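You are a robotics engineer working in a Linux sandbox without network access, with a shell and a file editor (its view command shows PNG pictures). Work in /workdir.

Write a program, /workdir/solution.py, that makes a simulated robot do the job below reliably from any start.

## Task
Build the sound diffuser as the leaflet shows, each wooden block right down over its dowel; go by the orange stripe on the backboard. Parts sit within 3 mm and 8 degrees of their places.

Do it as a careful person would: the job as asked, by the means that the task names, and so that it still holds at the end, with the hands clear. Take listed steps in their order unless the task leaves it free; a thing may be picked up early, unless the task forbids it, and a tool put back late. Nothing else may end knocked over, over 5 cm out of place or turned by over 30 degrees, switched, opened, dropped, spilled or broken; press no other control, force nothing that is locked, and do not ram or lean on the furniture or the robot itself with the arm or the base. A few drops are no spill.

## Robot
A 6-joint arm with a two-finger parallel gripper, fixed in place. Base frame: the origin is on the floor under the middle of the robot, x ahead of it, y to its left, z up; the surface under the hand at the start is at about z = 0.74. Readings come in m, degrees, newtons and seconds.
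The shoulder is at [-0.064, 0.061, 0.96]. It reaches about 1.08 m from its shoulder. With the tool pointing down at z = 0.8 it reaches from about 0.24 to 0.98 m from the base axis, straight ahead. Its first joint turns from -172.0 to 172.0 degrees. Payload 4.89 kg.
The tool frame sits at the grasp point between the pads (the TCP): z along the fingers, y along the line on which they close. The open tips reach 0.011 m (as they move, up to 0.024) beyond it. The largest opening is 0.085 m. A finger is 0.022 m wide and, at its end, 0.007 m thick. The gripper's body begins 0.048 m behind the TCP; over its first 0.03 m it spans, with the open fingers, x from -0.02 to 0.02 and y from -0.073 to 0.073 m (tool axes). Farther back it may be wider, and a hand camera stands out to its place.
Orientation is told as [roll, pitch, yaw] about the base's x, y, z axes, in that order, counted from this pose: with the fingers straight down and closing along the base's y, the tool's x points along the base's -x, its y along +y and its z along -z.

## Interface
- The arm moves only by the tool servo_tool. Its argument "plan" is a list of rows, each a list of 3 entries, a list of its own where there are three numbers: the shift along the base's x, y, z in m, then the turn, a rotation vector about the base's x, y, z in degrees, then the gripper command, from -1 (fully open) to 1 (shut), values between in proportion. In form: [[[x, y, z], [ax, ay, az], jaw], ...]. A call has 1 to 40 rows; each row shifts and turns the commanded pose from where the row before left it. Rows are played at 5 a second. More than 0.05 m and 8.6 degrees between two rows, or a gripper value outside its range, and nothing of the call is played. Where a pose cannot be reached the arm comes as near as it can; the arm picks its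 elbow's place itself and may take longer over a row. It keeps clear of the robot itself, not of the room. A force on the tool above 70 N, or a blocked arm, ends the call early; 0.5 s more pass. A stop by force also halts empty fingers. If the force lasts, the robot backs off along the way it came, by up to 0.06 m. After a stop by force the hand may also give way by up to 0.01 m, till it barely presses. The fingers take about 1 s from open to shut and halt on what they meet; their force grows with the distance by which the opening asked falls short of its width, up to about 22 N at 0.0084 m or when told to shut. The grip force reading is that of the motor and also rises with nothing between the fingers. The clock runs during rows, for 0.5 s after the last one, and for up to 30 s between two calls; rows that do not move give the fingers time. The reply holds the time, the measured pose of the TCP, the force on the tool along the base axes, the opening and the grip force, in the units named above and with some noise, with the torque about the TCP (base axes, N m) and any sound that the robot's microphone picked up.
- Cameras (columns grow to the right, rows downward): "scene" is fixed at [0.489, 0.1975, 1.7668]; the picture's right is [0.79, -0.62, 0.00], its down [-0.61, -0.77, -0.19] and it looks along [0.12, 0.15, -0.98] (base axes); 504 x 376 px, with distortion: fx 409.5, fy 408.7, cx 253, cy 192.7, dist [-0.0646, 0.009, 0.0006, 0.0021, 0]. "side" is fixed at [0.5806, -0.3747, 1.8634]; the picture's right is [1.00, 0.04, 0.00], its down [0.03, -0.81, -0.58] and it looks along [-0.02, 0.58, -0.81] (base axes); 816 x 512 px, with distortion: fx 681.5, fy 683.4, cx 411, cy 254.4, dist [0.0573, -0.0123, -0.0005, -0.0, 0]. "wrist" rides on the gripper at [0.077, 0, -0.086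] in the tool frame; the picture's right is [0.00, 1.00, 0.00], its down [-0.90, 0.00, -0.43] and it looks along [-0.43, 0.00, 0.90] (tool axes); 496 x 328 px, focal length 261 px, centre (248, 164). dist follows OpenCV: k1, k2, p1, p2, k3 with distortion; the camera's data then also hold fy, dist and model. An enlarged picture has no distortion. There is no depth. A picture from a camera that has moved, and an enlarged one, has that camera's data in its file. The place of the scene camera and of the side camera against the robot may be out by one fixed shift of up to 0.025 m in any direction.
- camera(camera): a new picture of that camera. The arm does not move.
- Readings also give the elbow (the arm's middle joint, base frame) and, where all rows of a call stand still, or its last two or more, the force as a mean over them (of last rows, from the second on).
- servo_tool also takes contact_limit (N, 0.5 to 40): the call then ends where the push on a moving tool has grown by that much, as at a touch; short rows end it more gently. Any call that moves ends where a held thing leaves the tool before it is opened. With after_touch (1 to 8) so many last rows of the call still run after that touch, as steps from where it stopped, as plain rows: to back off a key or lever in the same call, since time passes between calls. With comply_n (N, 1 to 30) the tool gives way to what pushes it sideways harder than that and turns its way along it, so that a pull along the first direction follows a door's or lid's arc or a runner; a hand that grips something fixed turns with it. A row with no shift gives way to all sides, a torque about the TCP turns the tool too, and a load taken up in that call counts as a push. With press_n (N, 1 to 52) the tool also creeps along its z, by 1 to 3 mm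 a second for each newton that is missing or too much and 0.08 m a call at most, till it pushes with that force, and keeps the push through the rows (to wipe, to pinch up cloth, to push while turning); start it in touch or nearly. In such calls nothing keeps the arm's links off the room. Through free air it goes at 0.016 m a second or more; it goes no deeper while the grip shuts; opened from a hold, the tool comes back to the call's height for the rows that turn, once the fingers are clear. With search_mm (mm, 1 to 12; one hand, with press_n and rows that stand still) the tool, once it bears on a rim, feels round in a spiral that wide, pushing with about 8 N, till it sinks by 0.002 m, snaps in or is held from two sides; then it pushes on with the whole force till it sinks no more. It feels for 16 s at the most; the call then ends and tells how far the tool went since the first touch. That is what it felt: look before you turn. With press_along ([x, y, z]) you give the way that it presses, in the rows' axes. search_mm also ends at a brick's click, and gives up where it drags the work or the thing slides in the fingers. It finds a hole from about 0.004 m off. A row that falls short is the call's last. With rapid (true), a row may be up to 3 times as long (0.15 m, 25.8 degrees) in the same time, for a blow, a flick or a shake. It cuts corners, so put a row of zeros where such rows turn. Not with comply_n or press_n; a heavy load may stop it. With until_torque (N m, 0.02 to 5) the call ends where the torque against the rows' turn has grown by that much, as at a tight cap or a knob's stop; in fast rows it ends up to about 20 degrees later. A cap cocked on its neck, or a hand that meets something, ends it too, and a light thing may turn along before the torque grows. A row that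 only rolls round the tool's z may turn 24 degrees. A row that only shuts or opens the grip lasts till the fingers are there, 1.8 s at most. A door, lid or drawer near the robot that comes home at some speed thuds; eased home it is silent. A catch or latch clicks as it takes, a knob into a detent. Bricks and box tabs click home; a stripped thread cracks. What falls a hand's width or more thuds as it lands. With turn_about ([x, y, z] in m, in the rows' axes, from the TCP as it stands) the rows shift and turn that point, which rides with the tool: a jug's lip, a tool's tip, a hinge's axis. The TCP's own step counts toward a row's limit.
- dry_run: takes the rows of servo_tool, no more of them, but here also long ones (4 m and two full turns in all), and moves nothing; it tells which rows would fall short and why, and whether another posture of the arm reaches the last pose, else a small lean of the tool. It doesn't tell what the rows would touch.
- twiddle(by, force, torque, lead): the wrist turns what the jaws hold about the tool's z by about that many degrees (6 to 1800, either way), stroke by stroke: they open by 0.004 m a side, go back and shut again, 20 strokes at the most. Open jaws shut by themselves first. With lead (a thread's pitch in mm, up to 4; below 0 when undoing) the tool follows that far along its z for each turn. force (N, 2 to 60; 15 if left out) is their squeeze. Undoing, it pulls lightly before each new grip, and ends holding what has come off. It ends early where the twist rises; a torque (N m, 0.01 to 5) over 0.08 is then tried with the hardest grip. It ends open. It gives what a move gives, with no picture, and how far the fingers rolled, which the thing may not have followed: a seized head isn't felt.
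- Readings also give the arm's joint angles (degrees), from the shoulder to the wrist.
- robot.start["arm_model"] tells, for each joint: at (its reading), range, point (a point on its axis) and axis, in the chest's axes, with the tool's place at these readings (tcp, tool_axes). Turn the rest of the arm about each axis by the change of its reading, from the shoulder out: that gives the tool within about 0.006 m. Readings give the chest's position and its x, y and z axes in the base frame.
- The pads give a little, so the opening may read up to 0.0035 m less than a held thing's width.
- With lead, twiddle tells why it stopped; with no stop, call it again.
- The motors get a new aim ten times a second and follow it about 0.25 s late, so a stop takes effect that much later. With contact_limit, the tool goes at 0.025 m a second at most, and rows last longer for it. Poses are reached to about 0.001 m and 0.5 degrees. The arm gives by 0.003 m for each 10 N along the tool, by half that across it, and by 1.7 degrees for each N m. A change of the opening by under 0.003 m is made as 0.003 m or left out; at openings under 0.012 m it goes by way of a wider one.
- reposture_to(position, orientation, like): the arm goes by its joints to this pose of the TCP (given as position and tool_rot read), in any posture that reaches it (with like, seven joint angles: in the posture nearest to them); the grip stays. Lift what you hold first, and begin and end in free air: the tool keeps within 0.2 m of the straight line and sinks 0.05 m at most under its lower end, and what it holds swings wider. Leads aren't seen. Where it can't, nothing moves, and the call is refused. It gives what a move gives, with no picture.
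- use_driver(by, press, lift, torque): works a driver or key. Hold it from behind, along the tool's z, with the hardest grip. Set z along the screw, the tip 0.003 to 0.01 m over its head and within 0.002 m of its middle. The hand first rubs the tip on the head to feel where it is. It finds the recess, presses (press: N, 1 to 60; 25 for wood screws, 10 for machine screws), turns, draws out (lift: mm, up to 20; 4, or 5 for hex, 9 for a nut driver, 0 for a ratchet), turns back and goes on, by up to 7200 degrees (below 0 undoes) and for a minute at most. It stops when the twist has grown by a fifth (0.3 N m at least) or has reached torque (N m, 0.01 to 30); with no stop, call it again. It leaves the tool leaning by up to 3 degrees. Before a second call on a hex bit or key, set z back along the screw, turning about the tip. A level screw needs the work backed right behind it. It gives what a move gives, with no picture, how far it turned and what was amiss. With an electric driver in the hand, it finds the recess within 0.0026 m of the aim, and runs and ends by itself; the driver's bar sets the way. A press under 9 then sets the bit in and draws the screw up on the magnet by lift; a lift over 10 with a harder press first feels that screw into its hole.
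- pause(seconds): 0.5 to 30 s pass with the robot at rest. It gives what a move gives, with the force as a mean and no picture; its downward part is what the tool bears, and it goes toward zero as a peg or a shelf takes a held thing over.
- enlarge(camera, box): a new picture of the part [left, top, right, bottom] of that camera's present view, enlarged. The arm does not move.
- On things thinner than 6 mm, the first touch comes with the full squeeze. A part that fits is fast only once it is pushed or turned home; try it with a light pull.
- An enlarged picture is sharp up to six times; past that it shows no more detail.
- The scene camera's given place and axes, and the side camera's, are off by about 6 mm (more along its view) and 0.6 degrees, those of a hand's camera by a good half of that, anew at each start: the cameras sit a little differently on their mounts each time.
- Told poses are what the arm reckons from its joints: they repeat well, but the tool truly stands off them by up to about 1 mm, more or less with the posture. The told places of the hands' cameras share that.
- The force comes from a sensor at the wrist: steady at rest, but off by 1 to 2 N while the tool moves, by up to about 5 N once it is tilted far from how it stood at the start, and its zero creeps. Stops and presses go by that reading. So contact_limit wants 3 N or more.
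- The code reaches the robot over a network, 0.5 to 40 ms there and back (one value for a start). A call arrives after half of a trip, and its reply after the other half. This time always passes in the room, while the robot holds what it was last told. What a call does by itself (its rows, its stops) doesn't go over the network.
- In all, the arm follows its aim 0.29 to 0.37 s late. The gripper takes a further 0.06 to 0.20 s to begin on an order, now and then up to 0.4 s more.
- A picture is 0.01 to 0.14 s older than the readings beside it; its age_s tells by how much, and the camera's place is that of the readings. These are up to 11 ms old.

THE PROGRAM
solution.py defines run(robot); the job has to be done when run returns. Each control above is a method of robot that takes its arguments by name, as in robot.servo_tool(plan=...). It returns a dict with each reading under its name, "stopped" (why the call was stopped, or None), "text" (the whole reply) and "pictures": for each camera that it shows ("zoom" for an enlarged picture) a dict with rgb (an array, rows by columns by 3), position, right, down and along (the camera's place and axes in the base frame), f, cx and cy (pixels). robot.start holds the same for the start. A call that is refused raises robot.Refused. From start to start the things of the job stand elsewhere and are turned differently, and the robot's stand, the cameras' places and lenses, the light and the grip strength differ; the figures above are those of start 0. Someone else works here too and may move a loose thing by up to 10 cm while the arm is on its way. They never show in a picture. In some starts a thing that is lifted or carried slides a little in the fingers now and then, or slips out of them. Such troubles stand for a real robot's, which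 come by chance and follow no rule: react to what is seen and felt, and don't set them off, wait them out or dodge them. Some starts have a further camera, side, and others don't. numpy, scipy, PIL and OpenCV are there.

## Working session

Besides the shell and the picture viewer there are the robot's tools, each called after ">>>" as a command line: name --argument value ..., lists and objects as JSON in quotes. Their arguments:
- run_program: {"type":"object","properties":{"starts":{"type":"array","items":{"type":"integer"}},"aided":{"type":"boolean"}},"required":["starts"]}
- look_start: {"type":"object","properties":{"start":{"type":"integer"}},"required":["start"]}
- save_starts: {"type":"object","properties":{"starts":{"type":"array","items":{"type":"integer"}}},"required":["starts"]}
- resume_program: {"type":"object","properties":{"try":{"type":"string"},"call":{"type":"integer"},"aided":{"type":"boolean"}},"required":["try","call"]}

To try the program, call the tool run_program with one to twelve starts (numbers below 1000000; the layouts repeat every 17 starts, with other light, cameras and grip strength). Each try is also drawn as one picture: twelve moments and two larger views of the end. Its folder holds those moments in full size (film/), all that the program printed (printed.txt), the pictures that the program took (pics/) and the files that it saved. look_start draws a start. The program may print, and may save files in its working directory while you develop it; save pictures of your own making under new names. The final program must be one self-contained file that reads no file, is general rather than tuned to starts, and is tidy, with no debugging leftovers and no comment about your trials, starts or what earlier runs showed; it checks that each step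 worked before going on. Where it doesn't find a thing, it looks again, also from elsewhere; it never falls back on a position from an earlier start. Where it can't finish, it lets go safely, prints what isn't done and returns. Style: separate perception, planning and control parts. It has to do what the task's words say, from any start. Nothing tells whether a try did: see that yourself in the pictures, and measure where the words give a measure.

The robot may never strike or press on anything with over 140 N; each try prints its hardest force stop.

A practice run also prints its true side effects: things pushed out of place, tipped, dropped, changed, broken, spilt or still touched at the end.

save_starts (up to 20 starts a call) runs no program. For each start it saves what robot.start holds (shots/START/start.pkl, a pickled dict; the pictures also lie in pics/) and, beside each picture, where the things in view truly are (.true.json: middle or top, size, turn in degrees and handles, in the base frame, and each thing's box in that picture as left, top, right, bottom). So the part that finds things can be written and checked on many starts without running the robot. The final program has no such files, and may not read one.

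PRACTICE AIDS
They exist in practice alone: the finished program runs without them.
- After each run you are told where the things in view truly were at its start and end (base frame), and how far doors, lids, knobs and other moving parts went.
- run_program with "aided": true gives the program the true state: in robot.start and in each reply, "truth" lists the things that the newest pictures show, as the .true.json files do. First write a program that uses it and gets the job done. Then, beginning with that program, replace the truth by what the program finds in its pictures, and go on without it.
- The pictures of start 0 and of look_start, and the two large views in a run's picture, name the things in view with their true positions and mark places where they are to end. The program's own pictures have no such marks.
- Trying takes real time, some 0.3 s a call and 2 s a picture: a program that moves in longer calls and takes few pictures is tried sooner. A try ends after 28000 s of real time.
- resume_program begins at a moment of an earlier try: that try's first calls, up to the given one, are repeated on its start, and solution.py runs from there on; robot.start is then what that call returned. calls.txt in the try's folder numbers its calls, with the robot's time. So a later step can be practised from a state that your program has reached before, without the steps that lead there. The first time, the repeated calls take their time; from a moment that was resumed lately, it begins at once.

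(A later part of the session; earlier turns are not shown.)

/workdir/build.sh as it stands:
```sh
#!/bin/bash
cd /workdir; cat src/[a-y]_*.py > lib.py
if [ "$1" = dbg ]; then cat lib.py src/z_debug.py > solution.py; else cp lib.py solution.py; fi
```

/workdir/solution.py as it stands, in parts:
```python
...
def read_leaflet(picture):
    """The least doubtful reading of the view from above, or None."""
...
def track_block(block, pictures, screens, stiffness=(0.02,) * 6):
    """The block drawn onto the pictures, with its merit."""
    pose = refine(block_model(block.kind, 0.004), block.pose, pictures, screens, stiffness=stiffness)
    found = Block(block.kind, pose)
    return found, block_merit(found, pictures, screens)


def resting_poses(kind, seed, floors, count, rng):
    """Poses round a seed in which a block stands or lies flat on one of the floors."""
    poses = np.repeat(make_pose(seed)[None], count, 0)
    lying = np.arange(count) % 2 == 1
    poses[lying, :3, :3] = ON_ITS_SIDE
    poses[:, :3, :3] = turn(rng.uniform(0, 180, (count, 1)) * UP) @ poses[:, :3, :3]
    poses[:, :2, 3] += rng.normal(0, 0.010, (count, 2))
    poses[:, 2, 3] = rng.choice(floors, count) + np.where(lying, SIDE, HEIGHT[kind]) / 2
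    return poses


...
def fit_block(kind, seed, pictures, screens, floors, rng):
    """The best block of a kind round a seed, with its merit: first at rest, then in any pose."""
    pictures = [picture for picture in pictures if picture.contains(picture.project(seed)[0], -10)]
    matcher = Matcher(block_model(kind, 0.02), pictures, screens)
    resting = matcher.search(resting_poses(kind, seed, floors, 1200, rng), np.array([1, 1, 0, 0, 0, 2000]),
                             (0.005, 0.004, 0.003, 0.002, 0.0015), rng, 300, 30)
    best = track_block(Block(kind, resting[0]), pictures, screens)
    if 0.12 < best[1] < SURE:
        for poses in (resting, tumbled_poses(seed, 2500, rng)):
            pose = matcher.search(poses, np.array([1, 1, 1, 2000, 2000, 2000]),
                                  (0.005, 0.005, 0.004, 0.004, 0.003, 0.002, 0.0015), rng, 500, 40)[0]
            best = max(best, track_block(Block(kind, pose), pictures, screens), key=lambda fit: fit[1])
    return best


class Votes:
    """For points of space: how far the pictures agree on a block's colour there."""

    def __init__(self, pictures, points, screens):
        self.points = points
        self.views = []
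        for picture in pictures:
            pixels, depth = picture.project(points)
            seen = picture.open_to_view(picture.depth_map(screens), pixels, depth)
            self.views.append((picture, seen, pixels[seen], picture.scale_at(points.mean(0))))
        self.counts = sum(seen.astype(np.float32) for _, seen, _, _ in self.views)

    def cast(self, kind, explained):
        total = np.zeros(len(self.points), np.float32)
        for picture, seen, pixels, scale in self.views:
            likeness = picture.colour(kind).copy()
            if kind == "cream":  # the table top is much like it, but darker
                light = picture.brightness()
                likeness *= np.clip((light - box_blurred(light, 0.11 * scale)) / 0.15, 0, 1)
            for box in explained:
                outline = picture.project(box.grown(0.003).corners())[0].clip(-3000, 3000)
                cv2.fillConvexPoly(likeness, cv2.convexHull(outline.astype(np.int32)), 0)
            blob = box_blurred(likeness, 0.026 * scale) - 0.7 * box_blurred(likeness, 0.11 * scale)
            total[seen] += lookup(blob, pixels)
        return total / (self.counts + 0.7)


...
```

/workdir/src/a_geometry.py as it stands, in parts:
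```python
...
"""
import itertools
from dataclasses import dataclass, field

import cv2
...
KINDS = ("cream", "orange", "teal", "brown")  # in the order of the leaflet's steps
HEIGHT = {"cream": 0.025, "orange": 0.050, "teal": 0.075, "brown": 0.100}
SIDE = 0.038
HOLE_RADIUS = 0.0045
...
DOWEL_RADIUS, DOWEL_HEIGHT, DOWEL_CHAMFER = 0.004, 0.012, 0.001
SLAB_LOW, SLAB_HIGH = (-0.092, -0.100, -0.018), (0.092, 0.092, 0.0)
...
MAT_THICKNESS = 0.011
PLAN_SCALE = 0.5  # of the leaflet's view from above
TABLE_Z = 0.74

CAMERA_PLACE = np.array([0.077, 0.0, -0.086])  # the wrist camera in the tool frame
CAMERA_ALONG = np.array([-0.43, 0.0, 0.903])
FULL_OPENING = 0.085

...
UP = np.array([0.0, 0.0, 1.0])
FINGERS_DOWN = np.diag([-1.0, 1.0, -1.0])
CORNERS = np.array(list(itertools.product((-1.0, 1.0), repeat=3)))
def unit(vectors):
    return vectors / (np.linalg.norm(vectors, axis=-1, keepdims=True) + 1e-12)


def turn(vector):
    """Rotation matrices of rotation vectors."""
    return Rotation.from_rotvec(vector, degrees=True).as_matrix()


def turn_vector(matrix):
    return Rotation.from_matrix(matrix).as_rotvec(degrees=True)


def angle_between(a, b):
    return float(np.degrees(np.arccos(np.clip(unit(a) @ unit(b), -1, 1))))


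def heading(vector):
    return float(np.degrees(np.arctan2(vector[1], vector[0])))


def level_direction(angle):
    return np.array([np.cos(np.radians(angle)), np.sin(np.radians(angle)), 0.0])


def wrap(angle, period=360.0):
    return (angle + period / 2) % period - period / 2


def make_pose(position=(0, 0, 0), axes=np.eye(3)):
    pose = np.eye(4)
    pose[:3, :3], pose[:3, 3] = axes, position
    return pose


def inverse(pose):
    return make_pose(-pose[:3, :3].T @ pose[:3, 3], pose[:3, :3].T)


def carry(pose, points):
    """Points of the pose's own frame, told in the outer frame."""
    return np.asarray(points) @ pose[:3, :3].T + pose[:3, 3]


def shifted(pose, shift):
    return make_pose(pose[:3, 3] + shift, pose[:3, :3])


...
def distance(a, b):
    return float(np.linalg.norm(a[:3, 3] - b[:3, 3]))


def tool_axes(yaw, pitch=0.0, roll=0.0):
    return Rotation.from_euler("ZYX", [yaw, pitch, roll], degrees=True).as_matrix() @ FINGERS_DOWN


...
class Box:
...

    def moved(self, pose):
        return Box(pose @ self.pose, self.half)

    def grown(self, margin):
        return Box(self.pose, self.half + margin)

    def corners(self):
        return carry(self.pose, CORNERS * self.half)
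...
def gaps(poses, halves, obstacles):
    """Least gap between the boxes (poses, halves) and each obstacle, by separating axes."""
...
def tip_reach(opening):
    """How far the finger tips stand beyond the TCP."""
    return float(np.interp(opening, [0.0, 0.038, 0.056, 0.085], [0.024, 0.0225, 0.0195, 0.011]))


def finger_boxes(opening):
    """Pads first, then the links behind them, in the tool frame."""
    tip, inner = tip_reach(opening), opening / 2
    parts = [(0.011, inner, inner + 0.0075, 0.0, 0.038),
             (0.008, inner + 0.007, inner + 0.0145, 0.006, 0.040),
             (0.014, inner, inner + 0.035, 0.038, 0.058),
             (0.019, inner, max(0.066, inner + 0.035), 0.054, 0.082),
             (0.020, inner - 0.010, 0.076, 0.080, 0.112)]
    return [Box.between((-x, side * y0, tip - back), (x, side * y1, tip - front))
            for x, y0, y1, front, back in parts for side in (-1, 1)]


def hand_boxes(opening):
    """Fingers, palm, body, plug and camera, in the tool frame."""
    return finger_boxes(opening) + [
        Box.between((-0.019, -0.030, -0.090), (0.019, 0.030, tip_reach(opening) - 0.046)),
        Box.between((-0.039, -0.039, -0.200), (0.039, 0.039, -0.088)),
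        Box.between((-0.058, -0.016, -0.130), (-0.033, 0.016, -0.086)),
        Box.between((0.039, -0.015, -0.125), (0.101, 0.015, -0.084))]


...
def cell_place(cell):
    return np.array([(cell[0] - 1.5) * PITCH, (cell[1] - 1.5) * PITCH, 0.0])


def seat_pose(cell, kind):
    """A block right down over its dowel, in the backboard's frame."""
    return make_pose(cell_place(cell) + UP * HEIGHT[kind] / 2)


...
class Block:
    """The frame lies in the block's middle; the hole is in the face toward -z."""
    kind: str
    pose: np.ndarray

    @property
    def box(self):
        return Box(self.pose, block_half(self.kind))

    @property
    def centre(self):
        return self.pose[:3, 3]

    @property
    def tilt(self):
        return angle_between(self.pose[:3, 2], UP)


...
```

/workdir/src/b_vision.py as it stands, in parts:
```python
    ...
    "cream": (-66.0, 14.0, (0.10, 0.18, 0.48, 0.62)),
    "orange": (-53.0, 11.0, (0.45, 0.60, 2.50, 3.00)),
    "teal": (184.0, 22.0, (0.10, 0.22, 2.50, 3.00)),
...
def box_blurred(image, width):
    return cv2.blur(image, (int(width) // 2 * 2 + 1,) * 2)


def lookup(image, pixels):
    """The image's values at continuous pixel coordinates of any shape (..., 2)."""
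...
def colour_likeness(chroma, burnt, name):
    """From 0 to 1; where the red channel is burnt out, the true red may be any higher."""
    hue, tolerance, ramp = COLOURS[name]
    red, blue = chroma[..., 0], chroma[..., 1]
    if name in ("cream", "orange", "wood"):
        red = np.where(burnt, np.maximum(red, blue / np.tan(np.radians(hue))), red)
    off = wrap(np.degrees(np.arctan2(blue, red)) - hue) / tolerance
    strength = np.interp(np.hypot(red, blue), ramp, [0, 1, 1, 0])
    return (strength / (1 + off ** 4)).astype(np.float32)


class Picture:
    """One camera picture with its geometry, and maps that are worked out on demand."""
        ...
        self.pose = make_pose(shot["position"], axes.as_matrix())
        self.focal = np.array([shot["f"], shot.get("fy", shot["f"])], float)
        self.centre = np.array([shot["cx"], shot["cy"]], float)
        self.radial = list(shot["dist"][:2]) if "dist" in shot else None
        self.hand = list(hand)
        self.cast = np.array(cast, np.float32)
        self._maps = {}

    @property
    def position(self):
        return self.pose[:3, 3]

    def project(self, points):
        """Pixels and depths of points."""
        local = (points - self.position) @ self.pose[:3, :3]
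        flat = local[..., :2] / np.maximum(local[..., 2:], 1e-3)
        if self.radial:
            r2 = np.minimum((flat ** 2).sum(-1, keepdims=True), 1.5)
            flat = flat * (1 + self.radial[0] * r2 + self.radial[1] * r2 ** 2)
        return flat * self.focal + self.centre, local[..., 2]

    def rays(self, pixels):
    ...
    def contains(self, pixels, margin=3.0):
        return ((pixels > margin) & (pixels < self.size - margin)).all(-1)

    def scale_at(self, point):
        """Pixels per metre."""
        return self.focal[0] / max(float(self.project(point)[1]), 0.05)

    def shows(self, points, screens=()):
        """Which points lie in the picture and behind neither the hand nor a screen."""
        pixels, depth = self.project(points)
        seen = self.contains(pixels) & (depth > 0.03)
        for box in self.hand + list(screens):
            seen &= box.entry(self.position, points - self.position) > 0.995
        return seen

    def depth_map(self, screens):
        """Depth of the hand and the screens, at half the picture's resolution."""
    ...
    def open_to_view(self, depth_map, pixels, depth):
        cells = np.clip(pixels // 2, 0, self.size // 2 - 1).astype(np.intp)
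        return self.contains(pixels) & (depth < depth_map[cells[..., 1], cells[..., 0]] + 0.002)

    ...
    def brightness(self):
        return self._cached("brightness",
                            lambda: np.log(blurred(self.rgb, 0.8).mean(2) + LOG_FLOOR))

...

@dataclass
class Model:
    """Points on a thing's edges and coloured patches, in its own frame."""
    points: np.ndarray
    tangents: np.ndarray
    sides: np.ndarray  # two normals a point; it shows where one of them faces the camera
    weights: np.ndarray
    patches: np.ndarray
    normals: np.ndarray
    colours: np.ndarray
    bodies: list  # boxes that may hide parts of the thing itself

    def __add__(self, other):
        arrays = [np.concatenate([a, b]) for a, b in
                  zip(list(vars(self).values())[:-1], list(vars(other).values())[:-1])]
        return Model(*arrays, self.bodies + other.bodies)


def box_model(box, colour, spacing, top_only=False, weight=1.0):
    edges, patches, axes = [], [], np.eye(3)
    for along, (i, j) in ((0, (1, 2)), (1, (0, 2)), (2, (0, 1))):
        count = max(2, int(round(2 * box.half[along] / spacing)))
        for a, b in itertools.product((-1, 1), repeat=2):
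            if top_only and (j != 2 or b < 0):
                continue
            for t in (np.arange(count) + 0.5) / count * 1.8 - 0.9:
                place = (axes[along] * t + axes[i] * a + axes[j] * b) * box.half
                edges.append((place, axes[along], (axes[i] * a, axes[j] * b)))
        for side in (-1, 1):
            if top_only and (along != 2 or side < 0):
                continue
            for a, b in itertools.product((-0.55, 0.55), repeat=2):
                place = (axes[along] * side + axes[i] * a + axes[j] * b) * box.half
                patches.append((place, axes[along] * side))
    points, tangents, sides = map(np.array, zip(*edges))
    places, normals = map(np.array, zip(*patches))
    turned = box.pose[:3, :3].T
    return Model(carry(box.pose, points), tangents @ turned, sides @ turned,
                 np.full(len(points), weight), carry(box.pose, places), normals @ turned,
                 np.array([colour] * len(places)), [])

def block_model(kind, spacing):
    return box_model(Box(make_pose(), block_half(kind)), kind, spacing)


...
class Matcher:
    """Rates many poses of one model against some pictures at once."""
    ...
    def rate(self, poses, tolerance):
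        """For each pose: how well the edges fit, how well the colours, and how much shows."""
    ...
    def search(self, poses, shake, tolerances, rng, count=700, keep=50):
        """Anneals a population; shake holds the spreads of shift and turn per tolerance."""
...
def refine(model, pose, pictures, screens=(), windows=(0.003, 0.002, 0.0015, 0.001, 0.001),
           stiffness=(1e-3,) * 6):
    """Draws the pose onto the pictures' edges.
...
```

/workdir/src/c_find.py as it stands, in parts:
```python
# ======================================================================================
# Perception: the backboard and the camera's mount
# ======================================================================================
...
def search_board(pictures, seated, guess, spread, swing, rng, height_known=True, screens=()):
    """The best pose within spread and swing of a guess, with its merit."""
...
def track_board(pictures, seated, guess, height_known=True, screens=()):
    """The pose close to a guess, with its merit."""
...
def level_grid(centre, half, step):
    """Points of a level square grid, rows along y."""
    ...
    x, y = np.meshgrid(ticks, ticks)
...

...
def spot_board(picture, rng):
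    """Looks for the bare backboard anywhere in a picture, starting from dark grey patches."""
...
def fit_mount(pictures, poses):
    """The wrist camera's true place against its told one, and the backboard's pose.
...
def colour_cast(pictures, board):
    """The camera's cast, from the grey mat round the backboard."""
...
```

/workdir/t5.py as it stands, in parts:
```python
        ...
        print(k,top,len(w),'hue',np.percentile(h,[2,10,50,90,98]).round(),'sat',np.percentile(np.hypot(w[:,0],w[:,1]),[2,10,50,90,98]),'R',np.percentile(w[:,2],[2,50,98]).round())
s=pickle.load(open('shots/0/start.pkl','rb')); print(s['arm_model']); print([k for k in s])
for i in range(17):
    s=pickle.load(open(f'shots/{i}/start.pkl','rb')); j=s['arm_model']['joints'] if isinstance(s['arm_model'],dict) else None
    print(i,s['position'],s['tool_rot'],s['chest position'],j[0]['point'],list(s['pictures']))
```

View /workdir/v/m.png

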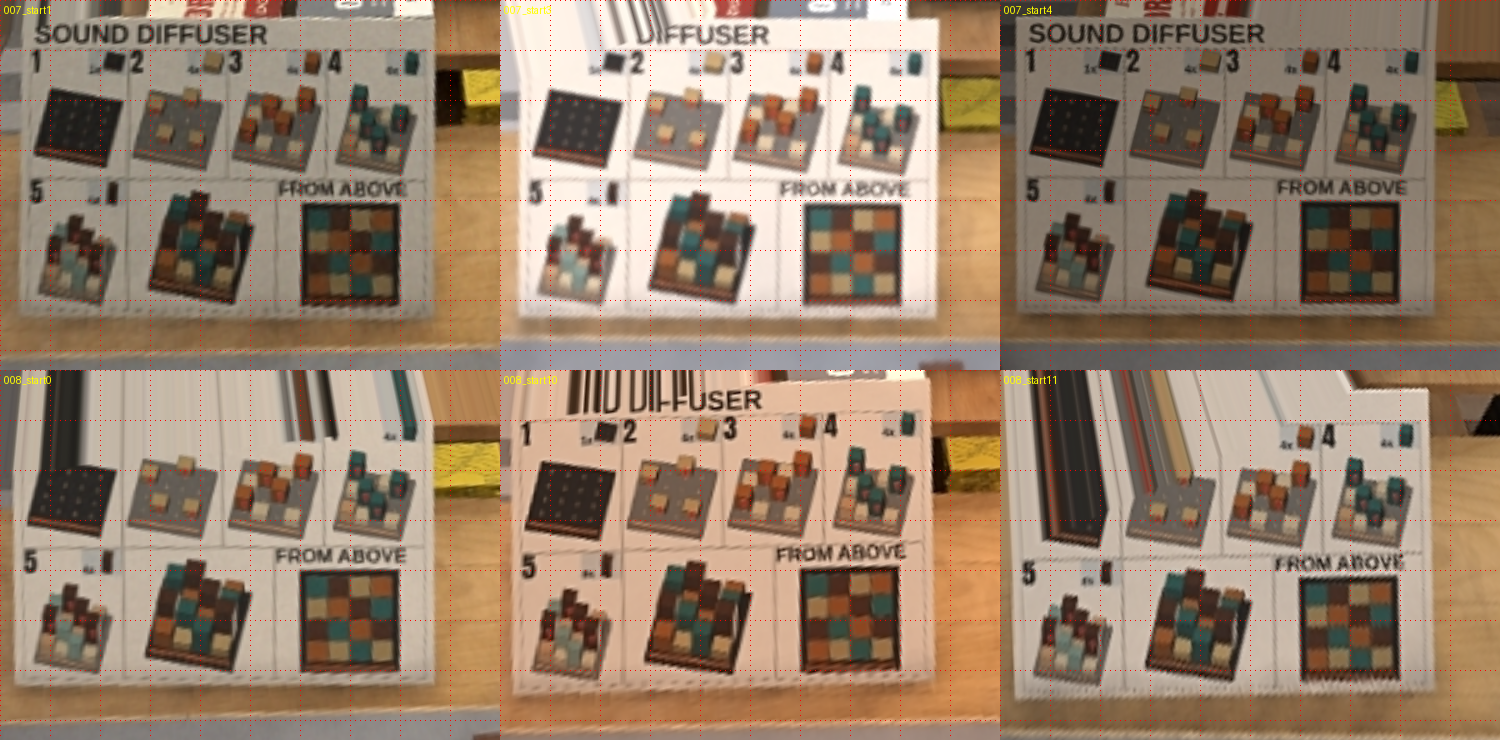

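```bash
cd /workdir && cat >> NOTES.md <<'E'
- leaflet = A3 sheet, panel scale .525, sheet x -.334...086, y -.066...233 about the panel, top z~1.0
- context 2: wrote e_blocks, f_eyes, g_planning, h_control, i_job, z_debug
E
python3 - <<'E'
s=open('src/a_geometry.py').read()
s=s.replace('''PLAN_SCALE = 0.5  # of the leaflet's view from above
''','''MAT_RIM = 0.009
PLAN_SCALE = 0.525  # of the leaflet's view from above
SHEET_LOW, SHEET_HIGH = (-0.340, -0.070, -0.030), (0.092, 0.238, 0.003)  # round that view
''')
s=s.replace('''CAMERA_ALONG = np.array([-0.43, 0.0, 0.903])
''','''CAMERA_SIGHT = np.array([-0.26, 0.0, 0.966])  # amid the part of its view that the fingers leave free
''')
s=s.replace('''import itertools
from dataclasses import dataclass, field
''','''import copy
import functools
import itertools
from dataclasses import dataclass, field
''')
s=s.replace('''def finger_boxes(opening):''','''@functools.lru_cache(maxsize=None)
def finger_boxes(opening):''')
s=s.replace('''def hand_boxes(opening):''','''@functools.lru_cache(maxsize=None)
def hand_boxes(opening):''')
s=s.replace('''    """The frame lies in the block's middle; the hole is in the face toward -z."""
    kind: str
    pose: np.ndarray
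''','''    """The frame lies in the block's middle; the hole is in the face toward -z."""
    kind: str
    pose: np.ndarray

    def moved(self, pose):
        return Block(self.kind, pose @ self.pose)
''')
s=s.replace('''    @property
    def tilt(self):''','''    @property
    def foot(self):
        return carry(self.pose, -UP * HEIGHT[self.kind] / 2)

    @property
    def tilt(self):''')
i=s.index('@dataclass\nclass World')
s=s[:i]+'''@dataclass
class World:
    """What the robot believes about the things on the table."""
    board: np.ndarray = None
    plan: dict = field(default_factory=dict)  # the kind that belongs in each cell
    seated: dict = field(default_factory=dict)  # the kind that is in each filled cell
    loose: list = field(default_factory=list)
    held: Block = None  # in the tool frame
    leaflet: Box = None
    mat: Box = None

    @property
    def mat_z(self):
        return self.board[2, 3] + SLAB_LOW[2]

    @property
    def table_z(self):
        return self.mat_z - MAT_THICKNESS

    def open_cells(self, kind):
        return [cell for cell in CELLS if self.plan[cell] == kind and cell not in self.seated]

    def missing(self, kind):
        """How many blocks of a kind are not accounted for."""
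        at_hand = self.loose + [self.held] * (self.held is not None)
        return max(0, len(self.open_cells(kind)) - sum(block.kind == kind for block in at_hand))

    def seat(self, cell):
        return Block(self.plan[cell], self.board @ seat_pose(cell, self.plan[cell]))

    def slab(self):
        return Box.between(SLAB_LOW, SLAB_HIGH).moved(self.board)

    def block_boxes(self, but=None):
        """All loose and seated blocks, but for one block or one cell."""
        return ([block.box for block in self.loose if block is not but]
                + [self.seat(cell).box for cell in self.seated if cell != but])

    def screens(self, but=None):
        """What may hide a block."""
        return self.block_boxes(but) + [self.slab()] + [self.leaflet] * (self.leaflet is not None)

    def obstacles(self, but=None):
        half = np.array([DOWEL_RADIUS, DOWEL_RADIUS, DOWEL_HEIGHT / 2])
        dowels = [Box(self.board @ make_pose(cell_place(cell) + UP * half[2]), half)
                  for cell in CELLS if cell not in self.seated and cell != but]
        table = Box.between((-2, -2, 0), (2, 2, self.table_z))
        return self.screens(but) + dowels + [table] + [self.mat] * (self.mat is not None)
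'''
open('src/a_geometry.py','w').write(s)

s=open('src/b_vision.py').read()
s=s.replace('''    "orange": (-53.0''','''    "cream top": (-67.0, 14.0, (0.10, 0.18, 0.36, 0.43)),
    "orange": (-53.0''')
s=s.replace('''if name in ("cream", "orange", "wood"):''','''if name in ("cream", "cream top", "orange", "wood"):''')
s=s.replace('''    def project(self, points):''','''    def moved(self, pose):
        """The same picture, told in another frame."""
        other = copy.copy(self)
        other.pose, other.hand = pose @ self.pose, [box.moved(pose) for box in self.hand]
        return other

    def project(self, points):''')
open('src/b_vision.py','w').write(s)

s=open('src/c_find.py').read()
s=s.replace('''# Perception: the backboard and the camera's mount''','''# Perception: the backboard, the mat and the camera's mount''')
s+='''

def find_mat(pictures, world):
    """The rectangle round the backboard that holds the most grey and the least wood."""
    step, half = 0.004, 0.56
    grid = level_grid(np.r_[world.board[:2, 3], world.mat_z], half, step)
    total, count = np.zeros((2, *grid.shape[:2]), np.float32)
    for picture in pictures:
        pixels, depth = picture.project(grid)
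        seen = picture.open_to_view(picture.depth_map(world.screens()), pixels, depth)
        total += seen * lookup(picture.colour("grey") - picture.colour("wood"), pixels)
        count += seen
    evidence = total / (count + 0.1) - 0.1
    middle = len(grid) // 2

    def best_span(line):
        low = middle - np.argmax(np.cumsum(line[middle::-1]))
        return low, middle + np.argmax(np.cumsum(line[middle:])) + 1

    def best_rectangle(yaw):
        spin = cv2.getRotationMatrix2D((middle, middle), yaw, 1.0)
        turned = cv2.warpAffine(evidence, spin, evidence.shape, borderValue=-0.1)
        rows = (middle - 32, middle + 32)
        for _ in range(3):
            columns = best_span(np.maximum(turned[slice(*rows)].sum(0), known_grey))
            rows = best_span(np.maximum(turned[:, slice(*columns)].sum(1), known_grey))
        return turned[slice(*rows), slice(*columns)].sum(), yaw, columns, rows

    known_grey = np.where(np.abs(np.arange(len(grid)) - middle) * step < SLAB_HIGH[0], 1.0, -np.inf)
    _, yaw, columns, rows = max(map(best_rectangle, np.arange(0.0, 90.0, 1.0)))
    low, high = (np.array([columns, rows]).T - middle - 0.5) * step
    mat = Box.between((*(low - MAT_RIM), -MAT_THICKNESS), (*(high + MAT_RIM), 0.0))
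    return mat.moved(make_pose(grid[middle, middle], turn(UP * yaw)))
'''
open('src/c_find.py','w').write(s)
E
cat > src/e_blocks.py <<'E'


# ======================================================================================
# Perception: the blocks
# ======================================================================================

SURE, LIKELY, UNLIKELY = 0.60, 0.42, 0.25  # merits of a fit
ON_ITS_SIDE = turn([90.0, 0.0, 0.0])
UPSIDE_DOWN = make_pose(axes=turn([0.0, 180.0, 0.0]))
BETWEEN_PADS = (1e-3, 2.0, 1e-3, 2.0, 1e-3, 2.0)


def showing(pictures, point):
    return [picture for picture in pictures if picture.contains(picture.project(point)[0], -10)]


def rate_block(block, pictures, screens):
    """The merit of a block's pose, and how many full views of it the pictures add up to."""
    matcher = Matcher(block_model(block.kind, 0.006), showing(pictures, block.centre), screens)
    edges, colour, shown = (float(value[0]) for value in matcher.rate(block.pose[None], 0.0012))
    return edges * (0.15 + 0.85 * colour), shown


def track_block(block, pictures, screens, stiffness=(0.05,) * 6):
    """The block drawn onto the pictures, with its merit."""
    pose = refine(block_model(block.kind, 0.004), block.pose, showing(pictures, block.centre),
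                  screens, stiffness=stiffness)
    found = Block(block.kind, pose)
    merit, shown = rate_block(found, pictures, screens)
    return found, merit * min(1.0, shown / 0.3)


def hole_side(block, pictures, screens):
    """Above 0 where the pictures have the hole at the block's foot, below 0 where at its head."""
    ring = np.array([level_direction(angle) for angle in range(0, 360, 30)])
    spots = np.concatenate([ring * HOLE_RADIUS * 0.6, ring * HOLE_RADIUS * 2.2])
    evidence = 0.0
    for picture, end in itertools.product(pictures, (-1, 1)):
        points = carry(block.pose, spots + end * UP * HEIGHT[block.kind] / 2)
        facing = end * block.pose[:3, 2] @ unit(picture.position - points[0])
        size = 2 * HOLE_RADIUS * picture.scale_at(points[0]) * facing
        if facing > 0.3 and size > 2.5 and picture.shows(points, screens).all():
            light = lookup(picture.brightness(), picture.project(points)[0])
            darker = np.median(light[len(ring):]) - np.percentile(light[:len(ring)], 35)
            DEBUG("hole", block, end, facing, size, darker)
            evidence -= end * min(size, 12.0) * np.clip((darker - 0.15) / 0.1, -1, 2)
    return evidence


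def right_way_up(block, pictures, screens):
    """The block with its frame turned so that its hole lies where the pictures show it."""
    leaning = np.sign(block.pose[2, 2]) * 0.5
    if hole_side(block, pictures, screens) + leaning < 0:
        return Block(block.kind, block.pose @ UPSIDE_DOWN)
    return block


def resting_poses(kind, seed, floors, count, rng):
    """Poses round a seed in which a block stands or lies flat on one of the floors."""
    poses = np.repeat(make_pose(seed)[None], count, 0)
    lying = np.arange(count) % 2 == 1
    poses[lying, :3, :3] = ON_ITS_SIDE
    poses[:, :3, :3] = turn(rng.uniform(0, 180, (count, 1)) * UP) @ poses[:, :3, :3]
    poses[:, :2, 3] += rng.normal(0, 0.010, (count, 2))
    poses[:, 2, 3] = rng.choice(floors, count) + np.where(lying, SIDE, HEIGHT[kind]) / 2
    return poses


def tumbled_poses(seed, count, rng):
    poses = np.repeat(make_pose(seed)[None], count, 0)
    poses[:, :3, :3] = Rotation.from_quat(rng.normal(size=(count, 4))).as_matrix()
    poses[:, :3, 3] += rng.normal(0, 0.008, (count, 3))
    return poses


def fit_block(kind, seed, pictures, screens, floors, rng):
    """The best block of a kind round a seed, with its merit: first at rest, then in any pose."""
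    nearest = sorted(showing(pictures, seed), key=lambda picture: -picture.scale_at(seed))
    matcher = Matcher(block_model(kind, 0.02), nearest[:5], screens)
    resting = matcher.search(resting_poses(kind, seed, floors, 1200, rng), np.array([1, 1, 0, 0, 0, 2000]),
                             (0.005, 0.004, 0.003, 0.002, 0.0015), rng, 300, 30)
    best = track_block(Block(kind, resting[0]), pictures, screens)
    for poses in (resting, tumbled_poses(seed, 2500, rng)):
        if 0.12 < best[1] < SURE:
            pose = matcher.search(poses, np.array([1, 1, 1, 2000, 2000, 2000]),
                                  (0.005, 0.005, 0.004, 0.004, 0.003, 0.002, 0.0015), rng, 500, 40)[0]
            best = max(best, track_block(Block(kind, pose), pictures, screens), key=lambda fit: fit[1])
    return best


class Votes:
    """For points of space: how far the pictures agree on a block's colour there."""

    def __init__(self, pictures, points, screens):
        self.points = points
        self.views = []
        for picture in pictures:
            pixels, depth = picture.project(points)
            seen = picture.open_to_view(picture.depth_map(screens), pixels, depth)
            if seen.any():
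                self.views.append((picture, seen, pixels[seen], picture.scale_at(points[seen].mean(0))))
        self.counts = sum(seen.astype(np.float32) for _, seen, _, _ in self.views)

    def cast(self, kind, explained):
        """The tally for a kind, leaving out what the explained boxes cover."""
        total = np.zeros(len(self.points), np.float32)
        for picture, seen, pixels, scale in self.views:
            likeness = picture.colour(kind).copy()
            if kind == "cream":  # the table top is much like it, but darker and yellower
                light = picture.brightness()
                lighter = np.clip((light - box_blurred(light, 0.11 * scale)) / 0.15, 0, 1)
                likeness = picture.colour("cream top") * lighter
            for box in explained:
                outline, depth = picture.project(box.grown(0.002).corners())
                if depth.min() > 0.05:
                    cv2.fillConvexPoly(likeness, cv2.convexHull(outline.astype(np.int32)), 0)
            blob = box_blurred(likeness, 0.026 * scale) - 0.7 * box_blurred(likeness, 0.11 * scale)
            total[seen] += lookup(blob, pixels)
        return total / (self.counts + 1.0)


def has_room(block, world, others):
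    """Whether a block could be there: neither sunk into the table nor inside another thing."""
    return (block.box.corners()[:, 2].min() > world.table_z - 0.006
            and gaps(block.pose[None], block.box.half[None], others).min() > -0.006)


def find_blocks(pictures, world, rng):
    """Looks round the backboard for the blocks that are not accounted for."""
    grid = level_grid(world.board[:3, 3] * [1, 1, 0], 0.6, 0.008).reshape(-1, 3)
    levels = world.mat_z + np.array([0.004, 0.018, 0.035, 0.055, 0.08, 0.11])
    points = np.concatenate([grid + UP * level for level in levels])
    votes = Votes(pictures, points, world.screens())
    found = []
    for kind in reversed(KINDS):
        wanted, fits, tally = world.missing(kind), [], None
        tried = np.zeros(len(points), bool)
        for _ in range(wanted + 14):
            if sum(merit > SURE for _, merit in fits) >= wanted:
                break
            new = [block.box for block in found + [block for block, _ in fits]]
            if tally is None:
                tally = votes.cast(kind, world.block_boxes() + new)
            best = np.argmax(np.where(tried, -1, tally))
            if tally[best] < 0.08:
                break
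            tried |= np.linalg.norm((points - points[best]) * [1, 1, 0.6], axis=1) < 0.024
            screens = world.screens() + new
            block, merit = fit_block(kind, points[best], pictures, screens, (world.mat_z, world.table_z), rng)
            DEBUG("seed", kind, points[best], tally[best], block, merit)
            if merit > LIKELY and has_room(block, world, screens):
                fits.append((block, merit))
                tally = None
        found += [block for block, _ in sorted(fits, key=lambda fit: -fit[1])[:wanted]]
    return found


def between_pads(pose):
    """A held block's pose with only the freedoms that the pads leave: x, z and the pitch."""
    pitch = np.degrees(np.arctan2(-pose[0, 2], -pose[2, 2]))
    return make_pose(pose[:3, 3] * [1, 0, 1], turn([0, pitch, 0]) @ FINGERS_DOWN)


def fit_held(held, picture, screens, rng):
    """The block in the fingers and its merit; everything is told in the tool frame."""
    def tracked(pose):
        return track_block(Block(held.kind, between_pads(pose)), [picture], screens, BETWEEN_PADS)

    best = tracked(held.pose)
    if best[1] < SURE:
        count, pads = 2500, UP * (tip_reach(SIDE) - 0.008)
        poses = np.repeat(between_pads(held.pose)[None], count, 0)
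        swings = turn(rng.normal(0, 18, (count, 1)) * [0, 1, 0])
        poses[:, :3, :3] = swings @ poses[:, :3, :3]
        poses[:, :3, 3] = swings @ (poses[0, :3, 3] - pads) + pads + rng.normal(0, 0.006, (count, 3)) * [1, 0, 1]
        matcher = Matcher(block_model(held.kind, 0.01), [picture], screens)
        pose = matcher.search(poses, np.array([1, 0, 1, 0, 1500, 0]), (0.003, 0.002, 0.0015, 0.001, 0.0007), rng)[0]
        best = max(best, tracked(pose), key=lambda fit: fit[1])
    return best


def misfit(block, seat):
    """How far a block is from a seat: sideways, upward, in its turn and in its tilt."""
    own = inverse(seat.pose) @ block.pose
    return (float(np.hypot(*own[:2, 3])), float(own[2, 3]),
            abs(wrap(heading(own[:3, 0]), 90.0)), angle_between(own[:3, 2], UP))


def sits_well(block, seat):
    aside, up, turned, tilted = misfit(block, seat)
    return aside < 0.0025 and abs(up) < 0.003 and turned < 4.5 and tilted < 5.0
def DEBUG(*a): pass
E
cat > src/f_eyes.py <<'E'


# ======================================================================================
# Perception: taking pictures and keeping the beliefs up to date
# ======================================================================================

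BOARD_FOUND = 0.42  # merit


def tool_pose(reply):
    axes = Rotation.from_euler("xyz", reply["tool_rot"], degrees=True).as_matrix()
    return make_pose(reply["position"], axes @ FINGERS_DOWN)


class Eyes:
    """Takes pictures from where the arm stands and works them into the world."""

    def __init__(self, robot, hand, world):
        self.robot, self.hand, self.world = robot, hand, world
        self.rng = np.random.default_rng(0)
        self.lens = Picture(robot.start["pictures"]["wrist"]).moved(inverse(tool_pose(robot.start)))
        self.room_cameras = [name for name in robot.start["pictures"] if name != "wrist"]
        self.mount, self.cast = np.eye(4), (0.0, 0.0)

    def room_picture(self, camera):
        return Picture(self.robot.camera(camera=camera)["pictures"][camera])

    def zoom_box(self, points):
        size = self.lens.size
        pixels = self.lens.moved(self.hand.pose).project(points)[0].clip(0, size)
        half = size / 2 * np.clip((np.ptp(pixels, axis=0) / size).max(), 0.25, 1.0)
        middle = np.clip((pixels.min(0) + pixels.max(0)) / 2, half, size - half)
        return [int(value) for value in np.r_[np.ceil(middle - half), np.floor(middle + half)]]

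    def picture(self, box=None, held_hides=True):
        """A picture of the wrist camera, enlarged round a box if one is given."""
        if box is None:
            shot = self.robot.camera(camera="wrist")["pictures"]["wrist"]
        else:
            shot = self.robot.enlarge(camera="wrist", box=self.zoom_box(box.corners()))["pictures"]["zoom"]
        near = [part.grown(0.0005) for part in finger_boxes(round(self.hand.opening, 3))]
        if held_hides and self.world.held:
            near.append(self.world.held.box.grown(0.002))
        picture = Picture(shot, [part.moved(self.hand.pose) for part in near], self.cast)
        picture.pose = picture.pose @ self.mount
        return picture

    def guess_board(self, picture):
        """A first pose of the backboard from any one picture, or None."""
        pose, merit = spot_board(picture, self.rng)
        return pose if merit > 0.25 else None

    def calibrate(self, pictures):
        """Finds the backboard in each picture, and from that the camera's mount and cast."""
        fits = []
        for picture in pictures:
            pose, merit = search_board([picture], {}, self.world.board, 0.02, 4, self.rng, False)
            DEBUG("calib", merit)
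            if merit > BOARD_FOUND:
                fits.append((picture, pose))
        if len(fits) < len(pictures) - 2:
            return False
        mount, board, miss = fit_mount(*zip(*fits))
        DEBUG("mount", mount, board, miss)
        if miss > 0.6:
            return False
        self.mount, self.world.board = self.mount @ mount, board
        self.cast = colour_cast(pictures, board)
        return True

    def update_board(self, pictures, spread=0.0):
        """Follows the backboard, searching within a spread if it has moved. Tells if it shows."""
        world = self.world
        screens = [block.box for block in world.loose]
        pose, merit = track_board(pictures, world.seated, world.board, screens=screens)
        for reach, swing in ((0.012, 6.0), (0.13, 45.0), (0.13, 180.0)):
            if merit < BOARD_FOUND and reach <= spread:
                pose, merit = search_board(pictures[:4], world.seated, world.board, reach, swing, self.rng)
        DEBUG("board", pose, merit)
        if merit >= BOARD_FOUND:
            world.board = pose
        return merit >= BOARD_FOUND

    def update_held(self):
        """Measures how the block sits in the fingers. Tells if it shows there."""
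        world, to_tool = self.world, inverse(self.hand.pose)
        picture = self.picture(world.held.box.grown(0.012).moved(self.hand.pose), held_hides=False)
        screens = [box.moved(to_tool) for box in world.screens()]
        held, merit = fit_held(world.held, picture.moved(to_tool), screens, self.rng)
        DEBUG("held", held, merit)
        if merit > UNLIKELY:
            world.held = held
        return merit > UNLIKELY

    def update_block(self, block):
        """Measures one loose block from close by. Tells if it is still there."""
        pictures, screens = [self.picture(block.box.grown(0.015))], self.world.screens(but=block)
        found, merit = track_block(block, pictures, screens, stiffness=(0.5,) * 6)
        DEBUG("block", block, found, merit)
        if merit > LIKELY:
            block.pose = found.pose
            if hole_side(block, pictures, screens) < -5:
                block.pose = block.pose @ UPSIDE_DOWN
        return merit > LIKELY

    def all_in_place(self, picture):
        """Whether each loose block that the picture should show is there."""
        for block in self.world.loose:
            if picture.shows(block.centre[None])[0]:
                screens = self.world.screens(but=block)
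                merit, shown = rate_block(block, [picture], screens)
                if shown > 0.6 and merit < UNLIKELY and track_block(block, [picture], screens)[1] < LIKELY:
                    DEBUG("gone", block, merit, shown)
                    return False
        return True

    def check_seated(self, cells, pictures):
        """Counts blocks that the pictures show to be off their seats as loose again."""
        world = self.world
        for cell in cells:
            seat, screens = world.seat(cell), world.screens(but=cell)
            found, merit = track_block(seat, pictures, screens, stiffness=(0.2,) * 6)
            shown = rate_block(seat, pictures, screens)[1]
            DEBUG("seated", cell, found, merit, shown)
            if shown > 0.5 and (merit < UNLIKELY or merit > LIKELY and not sits_well(found, seat)):
                del world.seated[cell]
                if merit > LIKELY:
                    world.loose.append(found)

    def take_stock(self, pictures):
        """Checks each known block against the pictures and looks for the missing ones."""
        world = self.world
        self.check_seated(list(world.seated), pictures)
        for block in list(world.loose):
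            found, merit = track_block(block, pictures, world.screens(but=block))
            if merit > LIKELY:
                block.pose = found.pose
            else:
                world.loose.remove(block)
        if any(map(world.missing, KINDS)):
            world.loose += find_blocks(pictures, world, self.rng)
        for block in world.loose:
            screens = world.screens(but=block)
            block.pose = right_way_up(track_block(block, pictures, screens)[0], pictures, screens).pose
E
cat > src/g_planning.py <<'E'


# ======================================================================================
# Planning: the arm's reach and its ways
# ======================================================================================

HEADROOM = 0.018  # over the tallest block, while the hand travels
MOST_LEAN = 53.0  # of the tool


class Kinematics:
    """The arm's wrist for given tool poses, in the posture that it starts in."""

    def __init__(self, start):
        model, chest = start["arm_model"], np.array(start["chest position"])
        points, axes = np.array(model["point"]) + chest, np.array(model["axis"])
        tcp = np.array(model["tcp"]) + chest
        self.shoulder = np.r_[points[0, :2], points[1, 2]]
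        self.flange = (tcp - points[5]) @ axes[6]
        hub = tcp - self.flange * axes[6]
        self.offset = (hub - self.shoulder) @ axes[1]
        self.wrist = np.linalg.norm(hub - points[5])
        self.span = sum(np.linalg.norm(np.cross(points[a] - points[b], axes[1])) for a, b in ((3, 1), (4, 3)))
        self.most_roll = model["range"][6][1] - 8.0

    def _wrists(self, poses):
        """Where the last two axes meet, the first joint's angle, and the two axes before the last."""
        hub = poses[:, :3, 3] - self.flange * poses[:, :3, 2]
        x, y = (hub - self.shoulder)[:, :2].T
        swing = np.arctan2(y, x) - np.arcsin(np.clip(self.offset / np.hypot(x, y), -1, 1))
        across = np.stack([-np.sin(swing), np.cos(swing), 0 * swing], 1)
        return hub, np.degrees(swing), across, unit(np.cross(poses[:, :3, 2], across))

    def joints(self, poses):
        """The first and the last joint's angle, and how much further the arm could stretch."""
        hub, swing, across, forward = self._wrists(poses)
        stretch = np.linalg.norm(hub - self.wrist * forward - self.offset * across - self.shoulder, axis=1)
        x, z = poses[:, :3, 0], poses[:, :3, 2]
        roll = np.degrees(np.arctan2((np.cross(x, forward) * z).sum(1), -(x * forward).sum(1)))
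        return swing, roll, self.span - stretch

    def reaches(self, poses):
        _, roll, spare = self.joints(poses)
        return bool((spare > 0.012).all() and (spare < 0.55).all() and (np.abs(roll) < self.most_roll).all())

    def wrist_boxes(self, poses):
        """Poses and half sizes of the housings behind the gripper."""
        hub, _, across, forward = self._wrists(poses)
        near, far = np.repeat(np.eye(4)[None, None], 2, 0).repeat(len(poses), 1)
        near[:, :3, :3] = np.stack([forward, np.cross(poses[:, :3, 2], forward), poses[:, :3, 2]], 2)
        near[:, :3, 3] = hub
        far[:, :3, :3] = np.stack([forward, across, np.cross(forward, across)], 2)
        far[:, :3, 3] = hub - self.wrist * forward - 0.06 * across
        halves = np.repeat([[0.055, 0.055, 0.07], [0.055, 0.125, 0.055]], len(poses), 0)
        return np.concatenate([near, far]), halves

    def between(self, start, goal, count):
        """Poses on the way to a goal, on which the last joint stays within its range."""
        ends = []
        for pose, swing, roll, _ in zip((start, goal), *self.joints(np.array([start, goal]))):
            lean = unit(np.cross(-UP, pose[:3, 2])) * angle_between(-UP, pose[:3, 2])
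            yaw = heading(-turn(-lean) @ pose[:3, 0])
            ends.append(np.r_[pose[:3, 3], lean, swing - roll + wrap(yaw - swing + roll)])
        return [make_pose(row[:3], turn(row[3:6]) @ tool_axes(row[6]))
                for row in np.linspace(*ends, count + 1)[1:]]


def swept(poses, boxes):
    """Poses and half sizes of boxes that ride with each of the poses."""
    own = np.array([box.pose for box in boxes])
    return (poses[:, None] @ own).reshape(-1, 4, 4), np.tile([box.half for box in boxes], (len(poses), 1))


class Navigator:
    """Plans where the hand may be and how it gets there."""

    def __init__(self, kinematics, world):
        self.kinematics, self.world = kinematics, world

    @property
    def ceiling(self):
        if self.world.board is None:
            return TABLE_Z + 0.2
        tops = [block.box.corners()[:, 2].max() for block in self.world.loose]
        return max(tops + [self.world.board[2, 3] + max(HEIGHT.values())]) + HEADROOM

    def raised(self, pose, held=None, way=UP):
        """The pose taken up along a way till the hand and its block are over everything."""
        boxes = hand_boxes(SIDE)[:2] + hand_boxes(FULL_OPENING)[4:] + ([held.box] if held else [])
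        poses, halves = swept(pose[None], boxes)
        lowest = (poses[:, 2, 3] - (np.abs(poses[:, 2, :3]) * halves).sum(1)).min()
        return shifted(pose, way * max(0.0, self.ceiling - lowest) / way[2])

    def column(self, pose, held=None, way=UP):
        """Poses from one up to the height of travel."""
        rise = self.raised(pose, held, way)[:3, 3] - pose[:3, 3]
        return np.array([shifted(pose, rise * share ** 1.5) for share in np.linspace(0, 1, 8)])

    def room(self, poses, opening, obstacles):
        """The least gap between hand or wrist and the obstacles."""
        hand = gaps(*swept(poses, hand_boxes(opening)), obstacles).min()
        return min(hand, gaps(*self.kinematics.wrist_boxes(poses[[0, -1]]), obstacles).min() - 0.005)

    def is_free(self, pose):
        """Whether the arm can be at a pose at the height of travel."""
        leaflet, held = self.world.leaflet, self.world.held
        if not self.kinematics.reaches(pose[None]):
            return False
        boxes = hand_boxes(SIDE if held else FULL_OPENING) + ([held.box] if held else [])
        return leaflet is None or min(gaps(*swept(pose[None], boxes), [leaflet]).min(),
                                      gaps(*self.kinematics.wrist_boxes(pose[None]), [leaflet]).min()) > 0.008

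    def route(self, start, goal):
        """Waypoints between two poses at the height of travel, drawn in where they must be."""
        waypoints = []
        for pose in self.kinematics.between(start, goal, 14)[:-1]:
            pose = self.raised(pose, self.world.held)
            inward = unit((self.kinematics.shoulder - pose[:3, 3]) * [1, 1, 0])
            choices = (shifted(pose, inward * pull) for pull in np.arange(0.0, 0.2, 0.01))
            waypoints.append(next(filter(self.is_free, choices), pose))
        return waypoints + [goal]

    def azimuth(self, point):
        return heading(point - self.kinematics.shoulder)

    def view(self, point, reach, yaw, pitch=0.0, roll=0.0):
        """A pose from which the camera has a point in sight; it leans outward if it must."""
        tangent = level_direction(self.azimuth(point) - 90)
        for lean in (0, 5, 10, 15, 20, 30, 40, -10, -20):
            axes = turn(tangent * lean) @ tool_axes(yaw, pitch, roll)
            pose = make_pose(point - axes @ (CAMERA_PLACE + CAMERA_SIGHT * reach), axes)
            pose = self.raised(pose, self.world.held)
            if self.is_free(pose):
                return pose
        return None

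    def views(self, wishes):
        return [pose for pose in (self.view(*wish) for wish in wishes) if pose is not None]

    def calibration_views(self):
        point = self.world.board[:3, 3]
        ahead = self.azimuth(point)
        return self.views((point, reach, ahead + yaw, pitch, roll) for reach, yaw, pitch, roll in (
            (0.29, -85, 10, 0), (0.22, -40, 5, 0), (0.28, 0, -15, -15), (0.32, 0, 10, 0),
            (0.28, 0, 28, 18), (0.22, 45, 5, 0), (0.29, 90, 10, 0)))

    def board_views(self):
        """From straight above each quarter of the backboard."""
        board = self.world.board
        corners = [(-0.045, -0.045, 0.03), (-0.045, 0.045, 0.03), (0.045, 0.045, 0.03), (0.045, -0.045, 0.03)]
        return self.views((point, 0.31, self.azimuth(board[:3, 3]), 12) for point in carry(board, corners))

    def survey_views(self, wide):
        """Rows of views along the mat; wide ones take in more of the table."""
        mat = self.world.mat
        along = mat.pose[:3, np.argmax(mat.half)]
        ahead = np.cross(UP, along)
        ahead *= np.sign(ahead @ (mat.pose[:3, 3] - self.kinematics.shoulder))
        length = max(mat.half.max(), 0.3) + (0.08 if wide else -0.04)
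        stops = np.linspace(-length, length, 6 if wide else 5)
        rows = ((0.10, -25), (-0.08, 25), (-0.26, 0)) if wide else ((0.05, 0), (-0.12, 0))
        return self.views((mat.pose[:3, 3] + along * stop + ahead * depth, 0.37, heading(ahead) + yaw, 8)
                          for k, (depth, yaw) in enumerate(rows) for stop in stops[::(-1) ** k])

    def leaflet_views(self):
        """Looks beyond the backboard and then to either side of that."""
        point = self.world.board[:3, 3]
        ahead = self.azimuth(point)
        return self.views((point + level_direction(ahead + side) * 0.24 + UP * 0.04, reach, ahead + side, pitch)
                          for reach, pitch in ((0.36, -25), (0.45, -10))
                          for side in (0, 30, -30, 60, -60, 95, -95))

    def search_views(self):
        """Overlooks all the table in front of the robot."""
        foot = np.r_[self.kinematics.shoulder[:2], TABLE_Z]
        return self.views((foot + level_direction(azimuth) * radius, 0.5, azimuth)
                          for radius in (0.7, 0.45) for azimuth in (0, 30, 60, -30, -60))


# ======================================================================================
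# Planning: grasps and placements
# ======================================================================================

OPENINGS = (0.056, 0.046)  # for taking a block: the roomy one, and for tight places
RELEASE_OPENING = 0.046
PAD_LENGTH = 0.017  # of the pads, on the block
MOST_SEATING_PITCH = 38.0
STAND_COST, LAY_COST = 30.0, 60.0  # of putting a block down again, against seating it


@dataclass
class Grasp:
    block: Block
    held: Block  # the same block in the tool frame
    tool: np.ndarray
    cost: float
    opening: float = OPENINGS[0]

    @property
    def way(self):
        """The steepest way up on which the pads stay beside the block."""
        closing = self.tool[:3, 1]
        return unit(UP - closing * closing[2])


@dataclass
class Placement:
    block: Block  # where it is to be
    cell: tuple  # None where it is only put down
    cost: float

    def tool(self, held):
        return self.block.pose @ inverse(held.pose)


def holds(kind):
    """Ways to hold a block: its pose in the tool frame, and what that costs."""
    top = HEIGHT[kind] / 2
    for pitch in np.arange(-172.5, 180.1, 7.5):
        if 70 < abs(pitch) < 110:
            spots = [(0.009 * np.sign(pitch), 0.0, 0.0)]
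        else:
            end = 1 if abs(pitch) < 90 else -1
            spots = [(aside, end * (top - depth), 150 * abs(aside) + cost)
                     for aside in (0.0, -0.004, 0.004) for depth, cost in ((0.009, 0), (0.007, 0.5), (0.012, 0.7))]
        axes = tool_axes(0.0, pitch)
        for x, z, cost in spots:
            tcp = np.array([x, 0.0, z]) + axes[:, 2] * (PAD_LENGTH / 2 - tip_reach(SIDE))
            yield inverse(make_pose(tcp, axes)), cost + 0.12 * abs(pitch)


def shortfall(room, wanted):
    """Millimetres by which there is less room than wanted."""
    return max(0.0, wanted - room) * 1000


class Planner:
    """Chooses which block to take, how, and where it goes."""

    def __init__(self, navigator, world):
        self.navigator, self.world = navigator, world
        self.kinematics = navigator.kinematics

    def grasps(self, block):
        for held, cost in holds(block.kind):
            for quarter in range(4):
                tool = block.pose @ make_pose(axes=turn(UP * 90.0 * quarter)) @ inverse(held)
                lean = angle_between(tool[:3, 2], -UP)
                if lean < MOST_LEAN:
                    yield Grasp(block, Block(block.kind, held), tool, cost + 0.02 * lean)

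    def taking_cost(self, grasp, obstacles):
        """What taking the block costs beyond the hold; settles the grasp's opening."""
        navigator = self.navigator
        approach, lift = navigator.column(grasp.tool, way=grasp.way), navigator.column(grasp.tool, grasp.held)
        if not self.kinematics.reaches(np.concatenate([approach, lift])):
            return np.inf
        closed = navigator.room(lift, SIDE, obstacles)
        if closed < 0.0008 or gaps(*swept(lift[1:], [grasp.held.box]), obstacles).min() < -0.002:
            return np.inf
        best = np.inf
        for extra, opening in enumerate(OPENINGS):
            room = min(closed, navigator.room(approach, opening, obstacles))
            own = navigator.room(approach, opening, [grasp.block.box])
            cost = 1.2 * extra + 0.5 * shortfall(room, 0.006) + 2 * shortfall(room, 0.0025)
            if room > 0.0008 and own > 0.002 and cost < best:
                best, grasp.opening = cost, opening
        return best

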